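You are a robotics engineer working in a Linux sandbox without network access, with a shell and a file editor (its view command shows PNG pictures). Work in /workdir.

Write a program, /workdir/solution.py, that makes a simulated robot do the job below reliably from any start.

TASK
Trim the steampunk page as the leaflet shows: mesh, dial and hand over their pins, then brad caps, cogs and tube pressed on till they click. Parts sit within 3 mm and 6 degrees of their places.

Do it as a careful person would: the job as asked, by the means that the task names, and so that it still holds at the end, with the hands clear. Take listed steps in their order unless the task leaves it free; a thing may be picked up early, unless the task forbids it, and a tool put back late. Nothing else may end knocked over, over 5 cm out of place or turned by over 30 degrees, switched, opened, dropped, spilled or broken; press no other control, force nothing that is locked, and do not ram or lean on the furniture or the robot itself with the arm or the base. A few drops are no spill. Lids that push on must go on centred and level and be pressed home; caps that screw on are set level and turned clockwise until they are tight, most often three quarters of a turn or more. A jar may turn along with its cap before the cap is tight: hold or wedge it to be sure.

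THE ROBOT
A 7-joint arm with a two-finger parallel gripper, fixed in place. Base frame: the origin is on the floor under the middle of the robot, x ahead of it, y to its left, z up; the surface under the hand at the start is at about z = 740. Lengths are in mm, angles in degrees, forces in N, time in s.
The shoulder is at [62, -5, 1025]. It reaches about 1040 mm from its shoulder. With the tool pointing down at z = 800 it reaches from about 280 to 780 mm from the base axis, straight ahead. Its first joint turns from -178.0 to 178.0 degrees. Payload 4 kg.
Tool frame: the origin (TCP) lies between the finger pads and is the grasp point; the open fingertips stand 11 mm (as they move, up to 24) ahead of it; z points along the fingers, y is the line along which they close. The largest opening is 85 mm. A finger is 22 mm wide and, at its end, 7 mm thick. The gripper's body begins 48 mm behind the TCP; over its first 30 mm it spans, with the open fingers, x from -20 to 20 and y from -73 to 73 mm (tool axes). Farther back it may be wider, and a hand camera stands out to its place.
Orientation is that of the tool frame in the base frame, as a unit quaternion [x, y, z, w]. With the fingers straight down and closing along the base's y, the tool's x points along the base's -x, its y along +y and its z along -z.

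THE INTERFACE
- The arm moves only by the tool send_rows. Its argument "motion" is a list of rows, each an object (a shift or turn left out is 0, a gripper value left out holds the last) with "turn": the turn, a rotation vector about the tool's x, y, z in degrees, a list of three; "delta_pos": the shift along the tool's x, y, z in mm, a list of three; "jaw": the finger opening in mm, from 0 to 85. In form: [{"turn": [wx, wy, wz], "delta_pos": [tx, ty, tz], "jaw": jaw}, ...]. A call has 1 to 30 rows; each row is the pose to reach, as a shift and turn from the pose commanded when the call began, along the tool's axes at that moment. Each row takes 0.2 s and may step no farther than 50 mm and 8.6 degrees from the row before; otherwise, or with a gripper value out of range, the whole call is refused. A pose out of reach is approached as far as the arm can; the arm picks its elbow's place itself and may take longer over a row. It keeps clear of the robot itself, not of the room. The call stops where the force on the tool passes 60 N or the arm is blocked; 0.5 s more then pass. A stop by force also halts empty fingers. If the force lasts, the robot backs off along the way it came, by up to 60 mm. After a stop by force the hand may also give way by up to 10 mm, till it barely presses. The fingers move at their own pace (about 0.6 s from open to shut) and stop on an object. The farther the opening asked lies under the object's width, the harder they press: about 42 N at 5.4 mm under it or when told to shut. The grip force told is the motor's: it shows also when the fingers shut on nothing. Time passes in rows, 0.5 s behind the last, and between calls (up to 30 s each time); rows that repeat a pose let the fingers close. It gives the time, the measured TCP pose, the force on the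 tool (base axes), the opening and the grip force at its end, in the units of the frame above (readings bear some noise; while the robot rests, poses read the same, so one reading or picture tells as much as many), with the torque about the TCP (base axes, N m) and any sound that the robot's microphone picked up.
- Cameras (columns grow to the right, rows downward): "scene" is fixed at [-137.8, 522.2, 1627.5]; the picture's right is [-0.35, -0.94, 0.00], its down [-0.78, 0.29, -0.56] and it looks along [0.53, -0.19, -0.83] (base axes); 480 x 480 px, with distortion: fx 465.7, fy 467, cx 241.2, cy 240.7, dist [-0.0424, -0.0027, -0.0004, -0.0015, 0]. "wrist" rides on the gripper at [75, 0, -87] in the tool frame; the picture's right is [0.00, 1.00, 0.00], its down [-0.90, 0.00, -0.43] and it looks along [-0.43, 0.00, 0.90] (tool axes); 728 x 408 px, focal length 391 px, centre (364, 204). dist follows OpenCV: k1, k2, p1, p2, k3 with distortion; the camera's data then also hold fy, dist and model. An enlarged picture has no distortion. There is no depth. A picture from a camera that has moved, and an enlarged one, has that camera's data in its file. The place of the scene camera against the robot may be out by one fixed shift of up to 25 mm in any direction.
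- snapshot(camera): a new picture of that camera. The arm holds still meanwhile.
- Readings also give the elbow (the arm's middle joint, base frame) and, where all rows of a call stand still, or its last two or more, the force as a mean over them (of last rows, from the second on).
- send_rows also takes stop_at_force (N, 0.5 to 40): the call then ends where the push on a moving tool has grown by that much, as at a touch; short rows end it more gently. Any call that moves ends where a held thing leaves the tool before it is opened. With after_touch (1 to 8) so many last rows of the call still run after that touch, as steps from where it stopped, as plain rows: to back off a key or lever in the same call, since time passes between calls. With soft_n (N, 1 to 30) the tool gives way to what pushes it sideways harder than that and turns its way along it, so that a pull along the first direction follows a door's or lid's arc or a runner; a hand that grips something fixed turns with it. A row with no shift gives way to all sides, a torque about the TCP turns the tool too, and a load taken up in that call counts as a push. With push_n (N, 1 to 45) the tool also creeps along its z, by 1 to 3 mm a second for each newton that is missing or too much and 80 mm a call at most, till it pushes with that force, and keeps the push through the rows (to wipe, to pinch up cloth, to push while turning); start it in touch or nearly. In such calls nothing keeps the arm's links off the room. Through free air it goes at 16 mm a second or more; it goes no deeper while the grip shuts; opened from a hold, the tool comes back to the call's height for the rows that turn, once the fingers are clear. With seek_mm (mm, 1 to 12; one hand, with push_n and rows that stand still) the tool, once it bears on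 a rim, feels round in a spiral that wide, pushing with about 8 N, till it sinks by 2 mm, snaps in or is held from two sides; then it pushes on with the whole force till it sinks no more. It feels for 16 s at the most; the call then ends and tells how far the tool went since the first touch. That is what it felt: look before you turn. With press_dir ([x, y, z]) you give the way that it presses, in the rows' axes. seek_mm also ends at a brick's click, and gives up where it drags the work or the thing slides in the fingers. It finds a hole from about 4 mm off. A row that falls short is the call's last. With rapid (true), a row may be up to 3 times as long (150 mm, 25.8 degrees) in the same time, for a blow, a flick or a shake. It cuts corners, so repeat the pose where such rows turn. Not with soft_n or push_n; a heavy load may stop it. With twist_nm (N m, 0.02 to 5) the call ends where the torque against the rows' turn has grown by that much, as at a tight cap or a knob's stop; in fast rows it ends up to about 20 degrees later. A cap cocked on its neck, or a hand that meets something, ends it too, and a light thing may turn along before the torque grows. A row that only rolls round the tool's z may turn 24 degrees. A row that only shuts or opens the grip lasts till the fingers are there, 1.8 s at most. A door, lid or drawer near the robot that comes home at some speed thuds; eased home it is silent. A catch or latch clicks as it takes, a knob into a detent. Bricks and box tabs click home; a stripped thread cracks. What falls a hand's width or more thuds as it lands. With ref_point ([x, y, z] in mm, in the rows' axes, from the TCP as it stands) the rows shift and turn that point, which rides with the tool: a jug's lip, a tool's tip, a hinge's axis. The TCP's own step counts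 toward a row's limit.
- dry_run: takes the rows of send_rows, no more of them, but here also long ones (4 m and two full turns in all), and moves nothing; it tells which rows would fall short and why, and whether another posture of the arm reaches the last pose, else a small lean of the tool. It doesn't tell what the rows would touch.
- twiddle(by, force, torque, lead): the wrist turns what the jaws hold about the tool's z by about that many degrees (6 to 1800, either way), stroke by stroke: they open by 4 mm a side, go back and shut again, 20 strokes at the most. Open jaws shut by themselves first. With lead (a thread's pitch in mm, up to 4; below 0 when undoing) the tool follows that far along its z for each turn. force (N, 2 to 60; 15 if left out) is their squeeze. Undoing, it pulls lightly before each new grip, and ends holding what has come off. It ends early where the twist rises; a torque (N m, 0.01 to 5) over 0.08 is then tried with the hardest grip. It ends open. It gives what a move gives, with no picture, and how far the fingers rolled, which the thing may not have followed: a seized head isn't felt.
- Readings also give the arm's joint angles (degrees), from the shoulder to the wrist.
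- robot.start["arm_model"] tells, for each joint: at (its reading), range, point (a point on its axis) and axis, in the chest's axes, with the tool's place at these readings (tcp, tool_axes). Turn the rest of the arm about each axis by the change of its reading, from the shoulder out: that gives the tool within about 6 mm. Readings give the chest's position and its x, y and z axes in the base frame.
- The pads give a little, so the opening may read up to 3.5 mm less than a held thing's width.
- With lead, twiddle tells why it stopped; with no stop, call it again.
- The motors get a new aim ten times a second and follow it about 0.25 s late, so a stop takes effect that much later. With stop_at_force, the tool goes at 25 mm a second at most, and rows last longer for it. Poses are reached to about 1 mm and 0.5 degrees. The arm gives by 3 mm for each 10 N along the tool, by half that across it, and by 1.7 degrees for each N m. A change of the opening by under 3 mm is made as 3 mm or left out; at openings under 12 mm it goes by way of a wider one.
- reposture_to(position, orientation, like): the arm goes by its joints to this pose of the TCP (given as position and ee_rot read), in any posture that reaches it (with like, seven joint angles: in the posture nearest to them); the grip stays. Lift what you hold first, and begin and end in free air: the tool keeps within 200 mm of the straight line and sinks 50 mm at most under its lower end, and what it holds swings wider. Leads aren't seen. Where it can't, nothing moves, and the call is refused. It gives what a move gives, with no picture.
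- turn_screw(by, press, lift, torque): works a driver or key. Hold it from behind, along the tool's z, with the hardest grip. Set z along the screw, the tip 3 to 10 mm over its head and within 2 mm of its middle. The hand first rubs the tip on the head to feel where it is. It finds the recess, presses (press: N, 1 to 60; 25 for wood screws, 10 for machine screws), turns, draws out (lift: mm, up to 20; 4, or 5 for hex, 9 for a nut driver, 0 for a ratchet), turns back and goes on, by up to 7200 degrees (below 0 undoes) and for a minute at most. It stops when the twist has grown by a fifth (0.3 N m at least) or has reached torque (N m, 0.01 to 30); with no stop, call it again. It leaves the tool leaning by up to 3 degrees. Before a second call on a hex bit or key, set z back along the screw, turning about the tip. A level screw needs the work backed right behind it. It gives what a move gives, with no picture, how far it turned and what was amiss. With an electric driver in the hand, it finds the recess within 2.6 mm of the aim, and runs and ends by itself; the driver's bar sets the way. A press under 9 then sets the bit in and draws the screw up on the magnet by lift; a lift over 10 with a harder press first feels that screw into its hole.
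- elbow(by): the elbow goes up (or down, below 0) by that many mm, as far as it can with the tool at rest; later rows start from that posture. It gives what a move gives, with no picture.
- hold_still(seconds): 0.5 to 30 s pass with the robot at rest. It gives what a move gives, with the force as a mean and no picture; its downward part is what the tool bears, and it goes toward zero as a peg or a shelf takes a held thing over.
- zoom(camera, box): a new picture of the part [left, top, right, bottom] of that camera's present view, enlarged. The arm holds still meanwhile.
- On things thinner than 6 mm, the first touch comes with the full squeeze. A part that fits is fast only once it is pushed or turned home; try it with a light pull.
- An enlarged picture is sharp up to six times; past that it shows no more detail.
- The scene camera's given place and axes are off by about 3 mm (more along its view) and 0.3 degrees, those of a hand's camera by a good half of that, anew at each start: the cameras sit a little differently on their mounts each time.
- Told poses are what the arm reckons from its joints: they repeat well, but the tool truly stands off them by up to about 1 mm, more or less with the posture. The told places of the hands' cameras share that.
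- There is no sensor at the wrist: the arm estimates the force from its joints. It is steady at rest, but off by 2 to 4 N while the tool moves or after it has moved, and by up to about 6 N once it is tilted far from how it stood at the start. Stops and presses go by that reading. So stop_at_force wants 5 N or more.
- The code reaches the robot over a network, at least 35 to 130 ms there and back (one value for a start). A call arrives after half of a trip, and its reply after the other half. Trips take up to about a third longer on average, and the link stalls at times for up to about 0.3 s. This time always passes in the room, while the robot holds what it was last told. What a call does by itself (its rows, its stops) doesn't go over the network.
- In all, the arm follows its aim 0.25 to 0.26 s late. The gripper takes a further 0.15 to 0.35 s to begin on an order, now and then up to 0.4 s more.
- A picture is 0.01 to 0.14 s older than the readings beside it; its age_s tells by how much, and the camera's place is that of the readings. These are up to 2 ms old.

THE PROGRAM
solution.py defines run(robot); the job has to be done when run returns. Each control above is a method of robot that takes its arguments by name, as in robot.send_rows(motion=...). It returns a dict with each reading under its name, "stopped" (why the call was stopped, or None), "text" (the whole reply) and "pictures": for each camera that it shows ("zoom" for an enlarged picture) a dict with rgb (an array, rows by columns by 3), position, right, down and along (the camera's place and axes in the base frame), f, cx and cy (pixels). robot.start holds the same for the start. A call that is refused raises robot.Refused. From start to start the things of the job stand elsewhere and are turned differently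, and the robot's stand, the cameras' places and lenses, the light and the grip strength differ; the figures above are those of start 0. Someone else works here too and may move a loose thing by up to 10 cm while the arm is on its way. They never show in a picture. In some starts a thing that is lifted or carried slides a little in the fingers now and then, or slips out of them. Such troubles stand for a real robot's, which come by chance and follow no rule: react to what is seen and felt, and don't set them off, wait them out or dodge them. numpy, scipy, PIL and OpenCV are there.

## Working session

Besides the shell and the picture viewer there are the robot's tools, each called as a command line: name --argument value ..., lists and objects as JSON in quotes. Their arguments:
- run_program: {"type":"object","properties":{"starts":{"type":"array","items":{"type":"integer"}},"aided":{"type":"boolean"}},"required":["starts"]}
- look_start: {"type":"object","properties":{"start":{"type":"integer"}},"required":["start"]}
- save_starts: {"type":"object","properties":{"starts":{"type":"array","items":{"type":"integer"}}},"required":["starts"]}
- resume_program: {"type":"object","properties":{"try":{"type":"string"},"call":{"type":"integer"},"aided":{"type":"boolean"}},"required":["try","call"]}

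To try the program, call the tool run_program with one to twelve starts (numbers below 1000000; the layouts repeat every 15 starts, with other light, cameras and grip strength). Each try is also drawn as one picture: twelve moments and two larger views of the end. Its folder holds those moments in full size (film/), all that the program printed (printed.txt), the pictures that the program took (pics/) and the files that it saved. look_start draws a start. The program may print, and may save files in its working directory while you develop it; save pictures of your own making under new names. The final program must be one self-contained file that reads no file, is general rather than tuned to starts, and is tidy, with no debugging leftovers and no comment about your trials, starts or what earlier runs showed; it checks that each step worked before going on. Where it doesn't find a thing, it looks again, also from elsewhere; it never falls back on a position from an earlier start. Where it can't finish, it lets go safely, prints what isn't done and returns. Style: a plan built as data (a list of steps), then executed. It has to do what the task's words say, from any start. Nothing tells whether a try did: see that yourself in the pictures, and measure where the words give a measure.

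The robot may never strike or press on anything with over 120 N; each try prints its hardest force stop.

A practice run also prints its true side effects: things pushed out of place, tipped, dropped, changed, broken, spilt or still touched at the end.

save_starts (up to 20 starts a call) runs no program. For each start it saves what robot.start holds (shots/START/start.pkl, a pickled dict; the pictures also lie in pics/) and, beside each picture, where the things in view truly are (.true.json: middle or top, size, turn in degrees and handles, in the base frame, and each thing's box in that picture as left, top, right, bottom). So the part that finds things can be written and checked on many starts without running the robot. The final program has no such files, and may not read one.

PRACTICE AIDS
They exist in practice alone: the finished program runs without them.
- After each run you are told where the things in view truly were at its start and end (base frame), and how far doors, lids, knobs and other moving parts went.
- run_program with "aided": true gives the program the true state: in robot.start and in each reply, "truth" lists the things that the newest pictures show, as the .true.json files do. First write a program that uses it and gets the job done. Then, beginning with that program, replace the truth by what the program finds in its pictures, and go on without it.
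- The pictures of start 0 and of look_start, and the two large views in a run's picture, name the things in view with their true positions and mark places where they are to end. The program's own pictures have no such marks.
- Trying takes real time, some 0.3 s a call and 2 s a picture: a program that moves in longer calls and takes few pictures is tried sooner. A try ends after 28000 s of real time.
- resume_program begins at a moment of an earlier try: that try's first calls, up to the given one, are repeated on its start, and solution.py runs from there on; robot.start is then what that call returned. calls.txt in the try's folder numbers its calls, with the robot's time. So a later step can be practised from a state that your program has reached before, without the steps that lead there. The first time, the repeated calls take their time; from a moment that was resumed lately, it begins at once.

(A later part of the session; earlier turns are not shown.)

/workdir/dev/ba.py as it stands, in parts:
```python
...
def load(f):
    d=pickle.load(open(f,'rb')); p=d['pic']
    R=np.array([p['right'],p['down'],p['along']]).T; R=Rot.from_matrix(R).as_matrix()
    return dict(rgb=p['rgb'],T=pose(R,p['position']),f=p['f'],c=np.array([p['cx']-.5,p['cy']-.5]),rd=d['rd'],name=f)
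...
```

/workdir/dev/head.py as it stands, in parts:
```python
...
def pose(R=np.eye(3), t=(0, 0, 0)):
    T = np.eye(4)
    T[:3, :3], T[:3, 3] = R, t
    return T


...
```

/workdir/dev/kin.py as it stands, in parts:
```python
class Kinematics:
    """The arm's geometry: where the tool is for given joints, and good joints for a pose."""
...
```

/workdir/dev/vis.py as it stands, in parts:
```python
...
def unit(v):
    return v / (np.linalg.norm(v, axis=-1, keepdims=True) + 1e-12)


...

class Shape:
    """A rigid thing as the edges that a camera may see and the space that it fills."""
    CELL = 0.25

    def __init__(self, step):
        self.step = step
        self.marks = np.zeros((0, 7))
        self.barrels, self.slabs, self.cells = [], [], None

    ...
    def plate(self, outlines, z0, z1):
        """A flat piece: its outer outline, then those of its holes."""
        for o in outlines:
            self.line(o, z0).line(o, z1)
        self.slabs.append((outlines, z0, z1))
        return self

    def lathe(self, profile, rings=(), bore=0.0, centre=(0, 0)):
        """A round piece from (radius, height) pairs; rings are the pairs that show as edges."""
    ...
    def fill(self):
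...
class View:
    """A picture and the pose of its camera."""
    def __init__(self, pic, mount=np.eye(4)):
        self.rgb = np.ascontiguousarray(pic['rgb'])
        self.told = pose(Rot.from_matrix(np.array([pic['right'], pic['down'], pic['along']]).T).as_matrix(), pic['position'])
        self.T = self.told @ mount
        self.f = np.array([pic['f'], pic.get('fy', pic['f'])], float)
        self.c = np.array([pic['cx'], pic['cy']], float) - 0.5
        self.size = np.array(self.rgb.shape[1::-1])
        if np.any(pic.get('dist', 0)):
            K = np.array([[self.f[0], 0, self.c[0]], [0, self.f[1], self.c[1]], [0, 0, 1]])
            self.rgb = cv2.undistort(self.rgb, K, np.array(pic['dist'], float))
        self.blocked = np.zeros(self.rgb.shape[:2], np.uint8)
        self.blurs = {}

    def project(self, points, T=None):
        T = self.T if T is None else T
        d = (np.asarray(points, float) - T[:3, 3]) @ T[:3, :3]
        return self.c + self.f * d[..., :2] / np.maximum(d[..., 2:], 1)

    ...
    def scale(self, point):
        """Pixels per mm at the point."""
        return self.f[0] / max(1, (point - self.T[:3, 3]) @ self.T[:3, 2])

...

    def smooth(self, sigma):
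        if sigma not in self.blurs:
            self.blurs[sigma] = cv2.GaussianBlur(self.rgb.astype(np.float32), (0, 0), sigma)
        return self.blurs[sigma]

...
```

View /workdir/pics/m0.png

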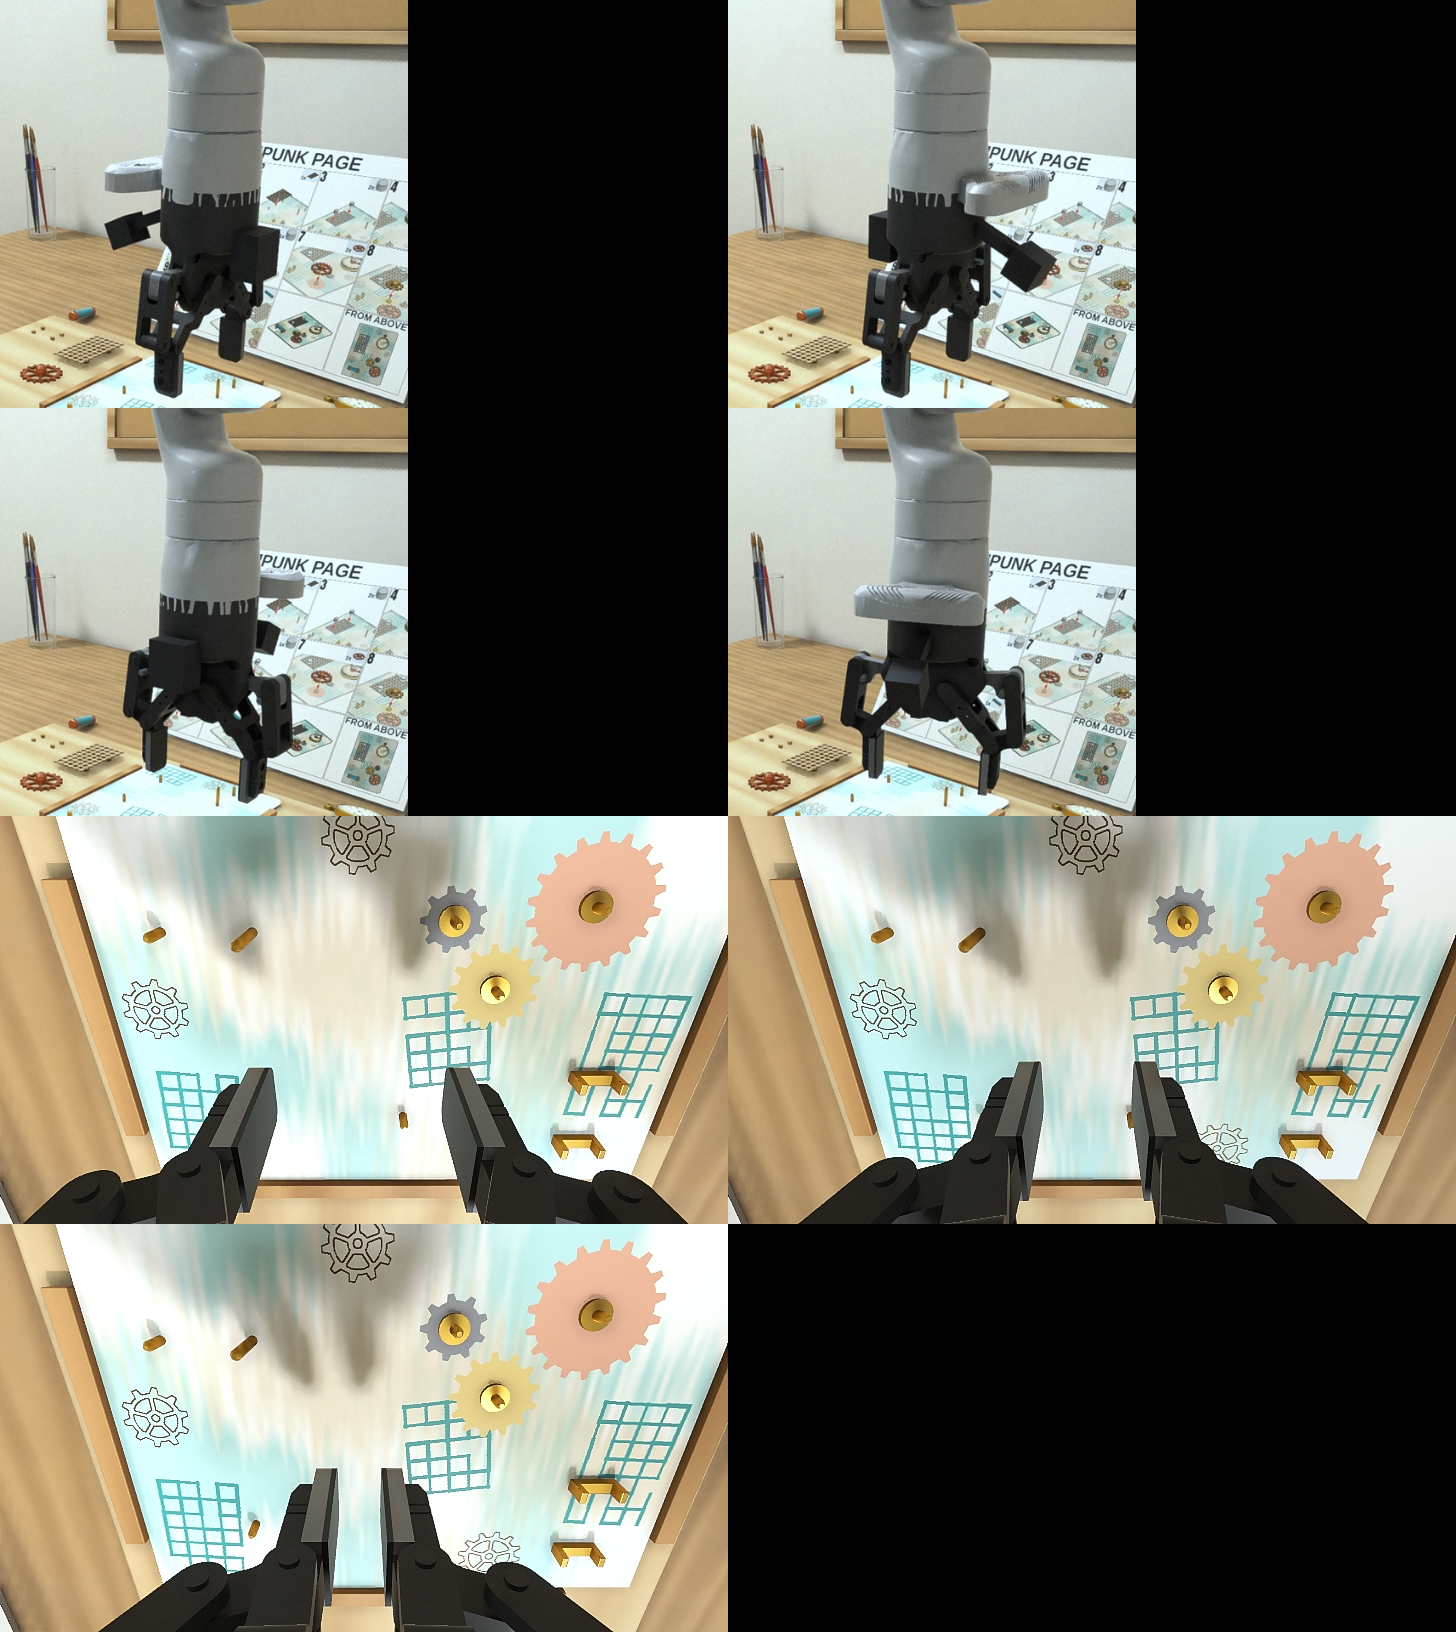

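```bash
cd /workdir; cat > dev/t2.py <<'E'
import json,sys,numpy as np
np.set_printoptions(suppress=True,precision=1,linewidth=170)
for s in sys.argv[1:]:
    d=json.load(open(f'shots/{s}/pics/000_scene.true.json'))
    print(s)
    L=d if isinstance(d,list) else d[list(d)[0]] if 'things' not in d else d['things']
    for t in L: print('  ',{k:v for k,v in t.items() if k in('name','centre','yaw','tilt','size')})
E
python dev/t2.py 0 15 11 26 41 5 20
```

```text
0
   {'name': 'stiffened mesh patch', 'centre': [308.0, 576.0, 758.0], 'size': [50.0, 86.0, 2.0], 'yaw': -45.0, 'tilt': 0}
   {'name': 'pocket watch dial', 'centre': [688.0, 269.0, 750.0], 'size': [55.0, 70.0, 8.0], 'yaw': -66.0, 'tilt': 15}
   {'name': 'red watch hand', 'centre': [594.0, 278.0, 753.0], 'size': [30.0, 12.0, 8.0], 'yaw': 61.0, 'tilt': 0}
   {'name': 'silver brad cap', 'centre': [289.0, 280.0, 746.0], 'size': [14.0, 14.0, 12.0], 'yaw': -18.0, 'tilt': 0}
   {'name': 'silver brad cap', 'centre': [377.0, 234.0, 755.0], 'size': [14.0, 14.0, 12.0], 'yaw': -11.0, 'tilt': 0}
   {'name': 'silver brad cap', 'centre': [544.0, 173.0, 755.0], 'size': [14.0, 14.0, 12.0], 'yaw': -108.0, 'tilt': 0}
   {'name': 'large page cog', 'centre': [237.0, 491.0, 756.0], 'size': [52.0, 50.0, 14.0], 'yaw': 62.0, 'tilt': 0}
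   {'name': 'middle page cog', 'centre': [182.0, 639.0, 756.0], 'size': [38.0, 37.0, 14.0], 'yaw': 32.0, 'tilt': 0}
   {'name': 'small page cog', 'centre': [153.0, 475.0, 756.0], 'size': [26.0, 25.0, 14.0], 'yaw': 42.0, 'tilt': 0}
   {'name': 'teal glitter tube', 'centre': [269.0, 714.0, 756.0], 'size': [58.0, 14.0, 14.0], 'yaw': 140.0, 'tilt': 11}
   {'name': 'mesh-printed board page', 'centre': [378.0, 414.0, 763.0], 'size': [187.0, 251.0, 28.0], 'yaw': -45.0, 'tilt': 0}
   {'name': 'page project board', 'centre': [378.0, 414.0, 748.0], 'size': [620.0, 290.0, 17.0], 'yaw': -45.0, 'tilt': 0}
15
   {'name': 'stiffened mesh patch', 'centre': [308.0, 576.0, 758.0], 'size': [50.0, 86.0, 2.0], 'yaw': -45.0, 'tilt': 0}
   {'name': 'pocket watch dial', 'centre': [688.0, 269.0, 750.0], 'size': [55.0, 70.0, 8.0], 'yaw': -66.0, 'tilt': 15}
   {'name': 'red watch hand', 'centre': [594.0, 278.0, 753.0], 'size': [30.0, 12.0, 8.0], 'yaw': 61.0, 'tilt': 0}
   {'name': 'silver brad cap', 'centre': [377.0, 234.0, 755.0], 'size': [14.0, 14.0, 12.0], 'yaw': -11.0, 'tilt': 0}
   {'name': 'silver brad cap', 'centre': [544.0, 173.0, 755.0], 'size': [14.0, 14.0, 12.0], 'yaw': -108.0, 'tilt': 0}
   {'name': 'large page cog', 'centre': [237.0, 491.0, 756.0], 'size': [52.0, 50.0, 14.0], 'yaw': 62.0, 'tilt': 0}
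   {'name': 'middle page cog', 'centre': [182.0, 639.0, 756.0], 'size': [38.0, 37.0, 14.0], 'yaw': 32.0, 'tilt': 0}
   {'name': 'small page cog', 'centre': [153.0, 475.0, 756.0], 'size': [26.0, 25.0, 14.0], 'yaw': 42.0, 'tilt': 0}
   {'name': 'teal glitter tube', 'centre': [269.0, 714.0, 756.0], 'size': [58.0, 14.0, 14.0], 'yaw': 140.0, 'tilt': 11}
11
   {'name': 'stiffened mesh patch', 'centre': [525.0, 240.0, 758.0], 'size': [50.0, 86.0, 2.0], 'yaw': -90.0, 'tilt': 0}
   {'name': 'pocket watch dial', 'centre': [573.0, -217.0, 753.0], 'size': [55.0, 70.0, 8.0], 'yaw': 157.0, 'tilt': 0}
   {'name': 'red watch hand', 'centre': [619.0, 90.0, 745.0], 'size': [30.0, 12.0, 8.0], 'yaw': -67.0, 'tilt': 90}
   {'name': 'silver brad cap', 'centre': [477.0, -41.0, 755.0], 'size': [14.0, 14.0, 12.0], 'yaw': 100.0, 'tilt': 0}
   {'name': 'silver brad cap', 'centre': [284.0, -51.0, 747.0], 'size': [14.0, 14.0, 12.0], 'yaw': 75.0, 'tilt': 87}
   {'name': 'silver brad cap', 'centre': [301.0, 32.0, 746.0], 'size': [14.0, 14.0, 12.0], 'yaw': 57.0, 'tilt': 0}
   {'name': 'large page cog', 'centre': [434.0, 398.0, 753.0], 'size': [52.0, 50.0, 14.0], 'yaw': -9.0, 'tilt': 14}
   {'name': 'middle page cog', 'centre': [368.0, 357.0, 756.0], 'size': [38.0, 37.0, 14.0], 'yaw': 87.0, 'tilt': 0}
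   {'name': 'small page cog', 'centre': [303.0, 343.0, 752.0], 'size': [26.0, 25.0, 14.0], 'yaw': 104.0, 'tilt': 23}
   {'name': 'teal glitter tube', 'centre': [603.0, 359.0, 756.0], 'size': [58.0, 14.0, 14.0], 'yaw': 53.0, 'tilt': 11}
   {'name': 'mesh-printed board page', 'centre': [460.0, 75.0, 763.0], 'size': [187.0, 251.0, 28.0], 'yaw': -90.0, 'tilt': 0}
   {'name': 'page project board', 'centre': [460.0, 75.0, 748.0], 'size': [620.0, 290.0, 17.0], 'yaw': -90.0, 'tilt': 0}
   {'name': 'page leaflet', 'centre': [787.0, 74.0, 873.0], 'size': [420.0, 193.0, 265.0], 'yaw': -80.0, 'tilt': 0}
26
   {'name': 'stiffened mesh patch', 'centre': [525.0, 240.0, 758.0], 'size': [50.0, 86.0, 2.0], 'yaw': -90.0, 'tilt': 0}
   {'name': 'pocket watch dial', 'centre': [573.0, -217.0, 753.0], 'size': [55.0, 70.0, 8.0], 'yaw': 157.0, 'tilt': 0}
   {'name': 'red watch hand', 'centre': [619.0, 90.0, 745.0], 'size': [30.0, 12.0, 8.0], 'yaw': -67.0, 'tilt': 90}
   {'name': 'silver brad cap', 'centre': [477.0, -41.0, 755.0], 'size': [14.0, 14.0, 12.0], 'yaw': 100.0, 'tilt': 0}
   {'name': 'silver brad cap', 'centre': [284.0, -50.0, 747.0], 'size': [14.0, 14.0, 12.0], 'yaw': 75.0, 'tilt': 87}
   {'name': 'silver brad cap', 'centre': [300.0, 32.0, 746.0], 'size': [14.0, 14.0, 12.0], 'yaw': 57.0, 'tilt': 0}
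   {'name': 'large page cog', 'centre': [434.0, 398.0, 753.0], 'size': [52.0, 50.0, 14.0], 'yaw': -9.0, 'tilt': 14}
   {'name': 'middle page cog', 'centre': [368.0, 357.0, 756.0], 'size': [38.0, 37.0, 14.0], 'yaw': 87.0, 'tilt': 0}
   {'name': 'small page cog', 'centre': [303.0, 343.0, 752.0], 'size': [26.0, 25.0, 14.0], 'yaw': 104.0, 'tilt': 23}
   {'name': 'teal glitter tube', 'centre': [603.0, 359.0, 756.0], 'size': [58.0, 14.0, 14.0], 'yaw': 53.0, 'tilt': 11}
   {'name': 'mesh-printed board page', 'centre': [460.0, 75.0, 763.0], 'size': [187.0, 251.0, 28.0], 'yaw': -90.0, 'tilt': 0}
   {'name': 'page project board', 'centre': [460.0, 75.0, 748.0], 'size': [620.0, 290.0, 17.0], 'yaw': -90.0, 'tilt': 0}
41
   {'name': 'stiffened mesh patch', 'centre': [525.0, 240.0, 758.0], 'size': [50.0, 86.0, 2.0], 'yaw': -90.0, 'tilt': 0}
   {'name': 'pocket watch dial', 'centre': [573.0, -217.0, 753.0], 'size': [55.0, 70.0, 8.0], 'yaw': 157.0, 'tilt': 0}
   {'name': 'red watch hand', 'centre': [619.0, 90.0, 745.0], 'size': [30.0, 12.0, 8.0], 'yaw': -67.0, 'tilt': 90}
   {'name': 'silver brad cap', 'centre': [477.0, -41.0, 755.0], 'size': [14.0, 14.0, 12.0], 'yaw': 100.0, 'tilt': 0}
   {'name': 'silver brad cap', 'centre': [284.0, -51.0, 747.0], 'size': [14.0, 14.0, 12.0], 'yaw': 75.0, 'tilt': 87}
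   {'name': 'silver brad cap', 'centre': [301.0, 32.0, 746.0], 'size': [14.0, 14.0, 12.0], 'yaw': 57.0, 'tilt': 0}
   {'name': 'large page cog', 'centre': [434.0, 398.0, 753.0], 'size': [52.0, 50.0, 14.0], 'yaw': -9.0, 'tilt': 14}
   {'name': 'middle page cog', 'centre': [368.0, 357.0, 756.0], 'size': [38.0, 37.0, 14.0], 'yaw': 87.0, 'tilt': 0}
   {'name': 'small page cog', 'centre': [303.0, 343.0, 752.0], 'size': [26.0, 25.0, 14.0], 'yaw': 104.0, 'tilt': 23}
   {'name': 'teal glitter tube', 'centre': [603.0, 359.0, 756.0], 'size': [58.0, 14.0, 14.0], 'yaw': 53.0, 'tilt': 11}
   {'name': 'mesh-printed board page', 'centre': [460.0, 75.0, 763.0], 'size': [187.0, 251.0, 28.0], 'yaw': -90.0, 'tilt': 0}
   {'name': 'page project board', 'centre': [460.0, 75.0, 748.0], 'size': [620.0, 290.0, 17.0], 'yaw': -90.0, 'tilt': 0}
   {'name': 'page leaflet', 'centre': [787.0, 74.0, 873.0], 'size': [420.0, 193.0, 265.0], 'yaw': -80.0, 'tilt': 0}
5
   {'name': 'stiffened mesh patch', 'centre': [308.0, 647.0, 758.0], 'size': [50.0, 86.0, 2.0], 'yaw': -45.0, 'tilt': 0}
   {'name': 'pocket watch dial', 'centre': [607.0, 392.0, 753.0], 'size': [55.0, 70.0, 8.0], 'yaw': 102.0, 'tilt': 0}
   {'name': 'red watch hand', 'centre': [612.0, 468.0, 745.0], 'size': [30.0, 12.0, 8.0], 'yaw': -40.0, 'tilt': 90}
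   {'name': 'silver brad cap', 'centre': [530.0, 210.0, 755.0], 'size': [14.0, 14.0, 12.0], 'yaw': 95.0, 'tilt': 0}
   {'name': 'silver brad cap', 'centre': [491.0, 195.0, 755.0], 'size': [14.0, 14.0, 12.0], 'yaw': 126.0, 'tilt': 0}
   {'name': 'silver brad cap', 'centre': [433.0, 311.0, 755.0], 'size': [14.0, 14.0, 12.0], 'yaw': -141.0, 'tilt': 0}
   {'name': 'large page cog', 'centre': [176.0, 665.0, 756.0], 'size': [52.0, 50.0, 14.0], 'yaw': -110.0, 'tilt': 0}
   {'name': 'middle page cog', 'centre': [133.0, 510.0, 753.0], 'size': [38.0, 37.0, 14.0], 'yaw': 15.0, 'tilt': 19}
   {'name': 'small page cog', 'centre': [57.0, 613.0, 752.0], 'size': [26.0, 25.0, 14.0], 'yaw': -172.0, 'tilt': 29}
   {'name': 'teal glitter tube', 'centre': [282.0, 812.0, 747.0], 'size': [58.0, 14.0, 14.0], 'yaw': 148.0, 'tilt': 0}
   {'name': 'mesh-printed board page', 'centre': [378.0, 484.0, 763.0], 'size': [187.0, 251.0, 28.0], 'yaw': -45.0, 'tilt': 0}
   {'name': 'page project board', 'centre': [378.0, 484.0, 748.0], 'size': [620.0, 290.0, 17.0], 'yaw': -45.0, 'tilt': 0}
20
   {'name': 'stiffened mesh patch', 'centre': [308.0, 647.0, 758.0], 'size': [50.0, 86.0, 2.0], 'yaw': -45.0, 'tilt': 0}
   {'name': 'pocket watch dial', 'centre': [607.0, 392.0, 753.0], 'size': [55.0, 70.0, 8.0], 'yaw': 102.0, 'tilt': 0}
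   {'name': 'silver brad cap', 'centre': [530.0, 210.0, 755.0], 'size': [14.0, 14.0, 12.0], 'yaw': 95.0, 'tilt': 0}
   {'name': 'silver brad cap', 'centre': [491.0, 195.0, 755.0], 'size': [14.0, 14.0, 12.0], 'yaw': 126.0, 'tilt': 0}
   {'name': 'silver brad cap', 'centre': [433.0, 311.0, 755.0], 'size': [14.0, 14.0, 12.0], 'yaw': -141.0, 'tilt': 0}
   {'name': 'large page cog', 'centre': [176.0, 665.0, 756.0], 'size': [52.0, 50.0, 14.0], 'yaw': -110.0, 'tilt': 0}
   {'name': 'middle page cog', 'centre': [133.0, 510.0, 753.0], 'size': [38.0, 37.0, 14.0], 'yaw': 15.0, 'tilt': 19}
   {'name': 'small page cog', 'centre': [57.0, 613.0, 752.0], 'size': [26.0, 25.0, 14.0], 'yaw': -172.0, 'tilt': 29}
   {'name': 'teal glitter tube', 'centre': [282.0, 812.0, 747.0], 'size': [58.0, 14.0, 14.0], 'yaw': 148.0, 'tilt': 0}
```

```bash
cd /workdir; cat > dev/t3.py <<'E'
exec(open('/workdir/dev/lib.py').read())
for s in sorted(map(int,os.listdir('shots'))):
    st=pickle.load(open(f'shots/{s}/start.pkl','rb'))
    if s==0: print({k:(v if k not in('pictures','arm_model') else '..') for k,v in st.items()}); print(st['arm_model']); print({k:v for k,v in st['pictures']['wrist'].items() if k!='rgb'})
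    T=pose(Rot.from_quat(st['ee_rot']).as_matrix(),st['position']); v=View(st['pictures']['wrist'])
    C=np.linalg.inv(T)@v.told
    print(s,T[:3,3],C[:3,3],C[:3,2],v.f,v.size,np.array(st['arm_model']['point'][1]),st['chest position'],np.array(st['joint angles']), View(st['pictures']['scene']).size)
E
python dev/t3.py
```

```text
{'stopped': None, 'text': 't: 0.0\nposition: [399.1, 244.7, 1092.0]\nee_rot: [0.0, 1.0, 0.0, 0.0]\ncontact_force: [0.0, 0.0, 0.0]\nwrist_torque: [0.0, 0.0, 0.0]\ngripper_width: 85.1\ngrasp_force: 0.1\njoint angles: [21.7, 15.7, -19.0, 80.6, 5.1, 84.6, 139.4]\nelbow: [166.0, 36.1, 1431.1]\nchest position: [-0.0, 0.0, 1024.8]\nchest axes: [[1.0, 0.0, 0.0], [0.0, 1.0, 0.0], [0.0, 0.0, 1.0]]', 't': 0.0, 'position': [399.1, 244.7, 1092.0], 'ee_rot': [0.0, 1.0, 0.0, 0.0], 'contact_force': [0.0, 0.0, 0.0], 'wrist_torque': [0.0, 0.0, 0.0], 'gripper_width': 85.1, 'grasp_force': 0.1, 'joint angles': [21.7, 15.7, -19.0, 80.6, 5.1, 84.6, 139.4], 'elbow': [166.0, 36.1, 1431.1], 'chest position': [-0.0, 0.0, 1024.8], 'chest axes': [[1.0, 0.0, 0.0], [0.0, 1.0, 0.0], [0.0, 0.0, 1.0]], 'pictures': '..', 'arm_model': '..'}
{'at': [21.72, 15.65, -19.04, 80.58, 5.07, 84.59, 139.44], 'range': [[-175.0, 175.0], [-126.0, 126.0], [-175.0, 175.0], [2.0, 145.0], [-175.0, 175.0], [-117.0, 117.0], [-175.0, 175.0]], 'point': [[60.0, 0.0, -128.4], [62.0, -5.0, 0.0], [117.1, 10.1, 202.6], [165.7, 36.0, 405.7], [319.2, 175.8, 386.7], [399.2, 244.6, 376.7], [399.1, 244.7, 209.3]], 'axis': [[0.0, 0.0, 1.0], [-0.3701, 0.929, 0.0], [-0.2507, -0.0999, -0.9629], [-0.6418, 0.7618, 0.088], [-0.7561, -0.6477, 0.094], [-0.6506, 0.7594, 0.0001], [-0.0002, -0.0003, 1.0]], 'slides': [False, False, False, False, False, False, False], 'tcp': [399.1, 244.8, 67.2], 'tool_axes': [[-1.0, -0.0005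, -0.0002], [-0.0005, 1.0, 0.0003], [0.0002, 0.0003, -1.0]]}
{'position': array([ 323.9,  244.5, 1179.3]), 'right': array([-0.,  1.,  0.]), 'down': array([0.9 , 0.  , 0.43]), 'along': array([ 0.43,  0.  , -0.9 ]), 'f': 390.9, 'cx': 364.0, 'cy': 204.0, 'age_s': 0.038}
0 [ 399.1  244.7 1092. ] [ 75.2  -0.2 -87.3] [-0.43  0.    0.9 ] [390.9 390.9] [728 408] [62. -5.  0.] [-0.0, 0.0, 1024.8] [ 21.7  15.7 -19.   80.6   5.1  84.6 139.4] [480 480]
1 [ 325.7  329.7 1034.4] [ 75.2   -0.17 -86.9 ] [-0.43 -0.    0.9 ] [390.9 390.9] [728 408] [64.2 -3.4  0. ] [0.1, 0.0, 1024.8] [ 51.   16.7   0.   88.9   0.1  74.5 129. ] [480 480]
2 [ 292.9  354.8 1011.1] [ 75.3   0.2 -87.6] [-0.43  0.    0.9 ] [390.9 390.9] [728 408] [64.5 -3.   0. ] [-0.1, -0.1, 1024.7] [ 56.5  17.7  -0.1  91.8   0.   70.5 123.4] [480 480]
3 [ 418.1  126.7 1021.2] [ 75.17   0.1  -87.25] [-0.43 -0.    0.9 ] [390.9 390.9] [728 408] [57.7 -4.8  0. ] [0.0, 0.1, 1024.9] [-25.7  21.8 -61.9  96.8  19.9  73.6 139.7] [480 480]
4 [ 380.3  257.8 1078.3] [ 74.97  -0.3  -87.15] [-0.43  0.    0.9 ] [390.9 390.9] [728 408] [62.4 -4.8  0. ] [0.1, 0.2, 1024.7] [ 26.6  14.7 -15.9  84.1   4.   81.9 137.4] [480 480]
5 [ 153.6  432.4 1069.1] [ 75.2   -0.18 -87.4 ] [-0.43 -0.    0.9 ] [390.9 390.9] [728 408] [65.2 -1.3  0. ] [-0.0, 0.0, 1024.9] [ 75.9  18.2  -2.5  80.2   0.7  81.6 101.6] [480 480]
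6 [ 466.2  199.9 1013.8] [ 75.23   0.17 -86.95] [-0.43 -0.    0.9 ] [390.9 390.9] [728 408] [60.2 -5.4  0. ] [0.1, -0.1, 1024.8] [  2.2  25.4 -36.2  85.2  15.3  74.2 140.1] [480 480]
7 [ 450.1  304.2 1056.8] [ 74.8   0.3 -87.4] [-0.43 -0.    0.9 ] [390.9 390.9] [728 408] [63.1 -4.4  0. ] [-0.1, 0.1, 1025.0] [ 34.9  25.9  -4.9  71.    2.2  83.2 140.5] [480 480]
8 [278.2 366.  994.9] [ 75.   -0.3 -87.4] [-0.43 -0.    0.9 ] [390.9 390.9] [728 408] [64.5 -2.9  0. ] [-0.0, -0.2, 1025.0] [ 57.7  18.8  -1.8  93.4   0.6  67.8 120.4] [480 480]
9 [ -45.6  457.7 1012.7] [ 74.9  -0.1 -87.2] [-0.43  0.    0.9 ] [390.9 390.9] [728 408] [65.4  0.4  0. ] [-0.1, -0.0, 1024.9] [ 94.6  24.2 -12.5  82.5   5.3  73.8  72.5] [480 480]
10 [ 530.9 -103.8 1014. ] [ 74.8   0.1 -87.2] [-0.43 -0.    0.9 ] [390.9 390.9] [728 408] [61.4 -5.2  0. ] [-0.1, 0.0, 1024.8] [  14.8   29.    44.6   81.2  -20.4   78.  -149.5] [480 480]
11 [ 447.4  106.7 1092.1] [ 74.9   0.1 -87.3] [-0.43 -0.    0.9 ] [390.9 390.9] [728 408] [57.6 -4.8  0. ] [0.0, 0.0, 1024.7] [-26.7  22.  -61.9  82.7  19.3  86.8 145.5] [480 480]
12 [  65.   370.5 1084. ] [ 75.    0.4 -87. ] [-0.43  0.    0.9 ] [390.9 390.9] [728 408] [65.4 -0.1  0. ] [-0.1, 0.1, 1024.8] [89.   8.2  0.  90.6  0.  81.2 91. ] [480 480]
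13 [ 480.9  253.5 1005.7] [ 74.9   0.1 -87.1] [-0.43  0.    0.9 ] [390.9 390.9] [728 408] [61.6 -5.1  0. ] [-0.2, 0.3, 1024.8] [ 17.7  28.4 -21.5  78.6  10.4  74.9 140.5] [480 480]
14 [ -12.2  459.5 1035.2] [ 75.3   0.3 -87.3] [-0.43  0.    0.9 ] [390.9 390.9] [728 408] [65.4  0.5  0. ] [-0.1, -0.1, 1024.8] [95.2 22.4 -5.4 80.5  2.1 77.2 79.4] [480 480]
15 [   1.9  458.1 1055.8] [ 74.9   -0.03 -87.3 ] [-0.43 -0.    0.9 ] [390.9 390.9] [728 408] [65.4  0.3  0. ] [-0.0, 0.1, 1024.6] [93.1 21.4 -6.1 78.2  2.3 80.5 80.9] [480 480]
20 [  -5.9  376.3 1088. ] [ 75.1   0.4 -87.3] [-0.43 -0.    0.9 ] [390.9 390.9] [728 408] [65.3  0.8  0. ] [-0.1, -0.1, 1024.9] [98.1  9.7 -2.1 88.   0.4 82.3 79.9] [480 480]
26 [ 452.4  270.2 1061.4] [ 75.     0.55 -87.2 ] [-0.43 -0.    0.9 ] [390.9 390.9] [728 408] [62.3 -4.9  0. ] [0.0, -0.1, 1024.6] [ 25.5  23.9 -14.1  74.    5.7  82.7 140.9] [480 480]
41 [ 452.8   44.6 1056. ] [ 75.13  -0.5  -87.25] [-0.43  0.    0.9 ] [390.9 390.9] [728 408] [56.7 -4.3  0. ] [0.0, -0.0, 1024.8] [-37.6  22.7 -63.3  89.4  20.6  80.5 152.8] [480 480]
```

```bash
mkdir -p /workdir/src; cd /workdir/src
cat > a_geo.py <<'E'
"""Trims the steampunk page: finds page and parts by their edges, then fits the parts one by one.

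Poses are 4 x 4 matrices in mm. The page's frame has its origin in the middle of its printed face,
x to the right, y towards its top and z up. A part's frame has its origin at the foot of its bore.
"""
import itertools
import math
from dataclasses import dataclass

import cv2
import numpy as np
from numpy.linalg import inv, norm
from scipy import ndimage
from scipy.optimize import least_squares
from scipy.spatial.transform import Rotation as Rot


class Trouble(Exception):
    """A step did not work."""


# ---------------------------------------------------------------- geometry

def pose(R=np.eye(3), t=(0, 0, 0)):
    T = np.eye(4)
    T[:3, :3], T[:3, 3] = R, t
    return T


def turn(axis, degrees):
    return Rot.from_euler(axis, degrees, degrees=True).as_matrix()


def shift(x=0, y=0, z=0):
    return pose(t=(x, y, z))


def nudge(x):
    """The pose for a shift (mm) and a rotation vector (degrees)."""
    return pose(Rot.from_rotvec(x[3:6], degrees=True).as_matrix(), x[:3])


def offset(A, B):
    """Shift and rotation vector from pose A to pose B, in A's axes."""
    D = inv(A) @ B
    return np.r_[D[:3, 3], Rot.from_matrix(D[:3, :3]).as_rotvec(degrees=True)]


def apply(T, points):
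    return np.asarray(points, float) @ T[:3, :3].T + T[:3, 3]


def unit(v):
    return v / (norm(v, axis=-1, keepdims=True) + 1e-12)


def bearing(v):
    return math.degrees(math.atan2(v[1], v[0]))


def slant(v):
    """The angle between a unit vector and straight up."""
    return math.degrees(math.acos(max(-1.0, min(1.0, v[2]))))


def down(yaw, tilt=0):
    """Fingers down, the hand camera looking towards yaw; tilt leans the fingers that way."""
    return turn('z', yaw) @ turn('y', -tilt) @ np.diag([-1., 1., -1.])


def polar(radius, degrees):
    a = np.radians(degrees)
    return np.stack([radius * np.cos(a), radius * np.sin(a)], -1)


def circle(radius, centre=(0, 0)):
    return polar(radius, np.arange(0, 360, 5.0)) + centre


def box(width, depth, centre=(0, 0), corner=0.0):
    out = []
    for k, sign in enumerate([(1, 1), (-1, 1), (-1, -1), (1, -1)]):
        arc = polar(corner, 90 * k + np.linspace(0, 90, 5 if corner else 1))
        out.append(arc + np.array(sign) * (width / 2 - corner, depth / 2 - corner))
    return np.vstack(out) + centre


def spin(outline, degrees, centre=(0, 0)):
    return outline @ turn('z', degrees)[:2, :2].T + centre


def gear(teeth, tip, root, phase=0.26, wider=0.0):
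    at = (np.arange(teeth)[:, None] + phase + np.array([-.26, -.12, .12, .26, .5])) * 360 / teeth
    at += np.degrees(wider / tip) * np.array([-1, -1, 1, 1, 0])
    return polar(np.array([root, tip, tip, root, root]), at).reshape(-1, 2)


def windows(spokes, inner, outer, width):
    out = []
    for k in range(spokes):
        arcs = []
        for r in (outer, inner):
            gap = np.degrees(np.arcsin(width / 2 / r))
            arcs.append(polar(r, k * 360 / spokes + np.linspace(gap, 360 / spokes - gap, 9)))
        out.append(np.vstack([arcs[0], arcs[1][::-1]]))
    return out


def skin(low, high, step):
    """Points on the faces of a box."""
    grid = np.stack(np.meshgrid(*[np.linspace(a, b, math.ceil((b - a) / step) + 1) for a, b in zip(low, high)]), -1).reshape(-1, 3)
    return grid[(np.isclose(grid, low) | np.isclose(grid, high)).any(1)]


E
python - <<'E'
s=open('/workdir/dev/vis.py').read()
i=s.index('class Shape:')
s='# ---------------------------------------------------------------- seeing\n\n'+s[i:].replace('np.linalg.norm','norm').replace('np.linalg.inv','inv')
open('/workdir/src/b_vis.py','w').write(s+'\n\n')
k=open('/workdir/dev/kin.py').read().replace('np.linalg.norm','norm')
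open('/workdir/src/d_kin.py','w').write('# ---------------------------------------------------------------- moving\n\n'+k+'\n\n')
E
cat > c_models.py <<'E'
# ---------------------------------------------------------------- the kit

def page_shape():
    s = Shape(1.5).line(box(187, 251), 0, -1)
    for centre, angle, nx, ny in (((-53.5, 97.45), -4, 6, 4), ((-8.5, -19.5), 7, 5, 4), ((-18.5, -100.5), -3, 7, 4)):
        s.line(spin(box(9 * nx + 1.6, 9 * ny + 1.6), angle, centre), 0, 1)
        for i in range(nx):
            for j in range(ny):
                s.line(spin(box(7.4, 7.4, (9 * i - 4.5 * (nx - 1), 9 * j - 4.5 * (ny - 1))), angle, centre), 0, -1)
    for centre, teeth, tip, root in (((50, -70), 18, 26, 22.6), ((16.4, -36.4), 13, 19, 15.6), ((44.7, -16.6), 9, 13, 10.5)):
        s.line(gear(teeth, tip, root) + centre, 0, 1)
    for centre, teeth, tip, root in (((6.5, 107.5), 10, 14, 11.3), ((74.5, 20.5), 10, 13, 10.5), ((-71.5, -46.5), 12, 16, 12.8)):
        for side in (-1, 1):
            s.line(gear(teeth, tip + 0.3 * side, root + 0.3 * side, -0.26, 0.3 * side) + centre, 0, side)
    return s


def knob(s, foot, top):
    return s.lathe([(7, foot), (7, top - 2.8), (4, top - .5), (0, top)], [(7, foot), (7, top - 4.8), (6.9, top - 2.8)])


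def cog_shape(teeth, tip, root, spokes=0, inner=0, outer=0, width=0):
    return knob(Shape(0.8).plate([gear(teeth, tip, root)] + windows(spokes, inner, outer, width), 0, 3), 3, 14).fill()


def cap_shape():
    return knob(Shape(0.6), 0, 12).fill()


def hand_shape():
    arrow = np.array([(5, -2.2), (16, -1.25), (16, -3.65), (24.1, 0), (16, 3.65), (16, 1.25), (5, 2.2)])
    s = Shape(0.6).plate([arrow], 0, 2)
    return s.lathe([(6.2, 0), (6.2, 7.5), (5.7, 8)], [(6.2, 0), (6.2, 7.5), (2.55, 8)], 2.5).fill()


def dial_shape():
    s = Shape(1.0).lathe([(27.5, 0), (27.5, 7), (26.5, 7.7)], [(27.5, 0), (27.5, 7)], 2.5)
    s.line(circle(24.6), 7.7, -1).line(circle(2.5), 7.7, 1).line(circle(23.05), 7.7, 1).line(circle(22.65), 7.7, -1)
    for k in range(12):
        s.line(spin(box(8.45, 1.3, (18.6, 0)), 30 * k), 7.7, 1)
    return s.plate([circle(5.9, (0, 36)), circle(2.6, (0, 36))], 0, 4.5).plate([box(4, 4, (0, 28.8))], 0, 4.5).fill()


def mesh_shape():
    holes = [box(6.6, 6.6, (9 * i, 9 * j), 1.6) for i in range(-2, 3) for j in range(-4, 5)]
    return Shape(2.0).plate([box(47.4, 83.5)] + holes, 0, 2.4).fill()


def tube_shape():
    profile = [(6, -29), (7, -28), (7, -21.5), (6.6, -21.5), (6.6, 21.5), (7, 21.5), (7, 28), (6, 29)]
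    return Shape(0.8).lathe(profile, [(6, -29), (7, -28), (7, -21.5), (7, 21.5), (7, 28), (6, 29)]).fill()


E
cat > e_arm.py <<'E'
def fingertip(width):
    """How far the fingertips stand ahead of the TCP at this opening."""
    return math.sqrt(57.5 ** 2 - (width / 2 - 5.5) ** 2) - 33.4


def finger_boxes(width, wider=0.0):
    """Pad, backing and link of both fingers as (low, high) corners in the tool frame."""
    y, z = width / 2, fingertip(width)
    right = [((-11, y, z - 38), (11, y + 7.5 + wider, z)), ((-9, y, z - 45), (9, y + 14 + wider, z - 9)),
             ((-18, y + 2, z - 62), (18, y + 34, z - 36))]
    return right + [((a[0], -b[1], a[2]), (b[0], -a[1], b[2])) for a, b in right]


BODY = np.vstack([skin(low, high, 20) for low, high in (
    ((-20, -73, -110), (20, 73, -48)), ((55, -16, -125), (105, 16, -80)), ((-62, -18, -130), (-30, 18, -85)),
    ((-48, -48, -300), (48, 48, -95)), ((40, -48, -175), (100, 48, -145)))])


def hand_points(width, opening=None):
    """Points on the hand, for fingers that move between the two openings."""
    boxes = finger_boxes(width, 0 if opening is None else (opening - width) / 2)
    points = np.vstack([skin(low, high, (3.7, 6, 18)[k % 3]) for k, (low, high) in enumerate(boxes)])
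    keep = (points[:, 2] > fingertip(width) - 16) | (np.abs(points[:, 0]) > 17)
    return np.vstack([points[keep], BODY])


class Arm:
    """The robot's controls in terms of poses in the base frame."""

    def __init__(self, robot):
        self.robot, self.kin = robot, Kinematics(robot.start)
        self.sounds = []
        self.note(robot.start)
        self.lens = View(robot.start['pictures']['wrist'])
        self.camera = inv(self.T) @ self.lens.told
        self.mount = np.eye(4)

    def note(self, reply):
        self.reply = reply
        self.T = pose(Rot.from_quat(reply['ee_rot']).as_matrix(), reply['position'])
        self.q = np.radians(reply['joint angles'])
        self.width = reply['gripper_width']
        return reply['stopped']

    def follow(self, path, jaw=None, **options):
        """Goes through the poses. Returns why it stopped, or None."""
        for first in range(0, len(path), 16):
            steps = [offset(self.T, T) for T in path[first:first + 16]]
            rows = [dict(delta_pos=x[:3].tolist(), turn=x[3:].tolist()) for x in steps]
            if jaw is not None:
                rows = [dict(row, jaw=float(jaw)) for row in rows]
            if self.note(self.robot.send_rows(motion=rows, **options)):
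                return self.reply['stopped']
            if self.misses(path[first + len(rows) - 1], 15):
                return None
        return None

    def line(self, goal, step=40, jaw=None, **options):
        x = offset(self.T, goal)
        n = max(1, math.ceil(norm(x[:3]) / step), math.ceil(norm(x[3:]) / 7))
        return self.follow([self.T @ nudge(x * k / n) for k in range(1, n + 1)] + [goal], jaw, **options)

    def jaws(self, width):
        self.follow([self.T] * 3, width)

    def misses(self, goal, mm):
        x = offset(self.T, goal)
        return max(norm(x[:3]), norm(x[3:])) > mm

    def reposture(self, goal, q):
        self.note(self.robot.reposture_to(position=goal[:3, 3].tolist(), like=np.degrees(q).tolist(),
                                          orientation=Rot.from_matrix(goal[:3, :3]).as_quat().tolist()))

    def snap(self, point=None, field=None):
        """A hand camera picture; with field, enlarged to that many mm of height round the point."""
        if field is None:
            pic = self.robot.snapshot(camera='wrist')['pictures']['wrist']
        else:
            self.lens.T = self.T @ self.camera @ self.mount
            half = self.lens.size / 2 * np.clip(field * self.lens.scale(point) / self.lens.size[1], 1 / 6, 1)
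            middle = np.clip(self.lens.project(point), half, self.lens.size - half)
            pic = self.robot.zoom(camera='wrist', box=np.r_[middle - half, middle + half].tolist())['pictures']['zoom']
        view = View(pic, self.mount)
        view.tool, view.gap = self.T, self.width
        for low, high in finger_boxes(self.width):
            view.hide(apply(self.T, skin(np.subtract(low, 1), np.add(high, 1), 100)))
        return view


E
python - <<'E'
p='/workdir/src/b_vis.py'
s=open(p).read()
s=s.replace("""        self.blurs = {}
""","""        self.blurs = {}
        self.tool, self.gap = None, 0
""")
s=s.replace("""    def smooth(self, sigma):""","""    def hide(self, points):
        \"\"\"Leaves out the patch of the picture that the points span.\"\"\"
        cv2.fillConvexPoly(self.blocked, cv2.convexHull(np.round(self.project(points)).astype(np.int32)), 1)

    def smooth(self, sigma):""")
open(p,'w').write(s)
E
```

```text
(no output)
```

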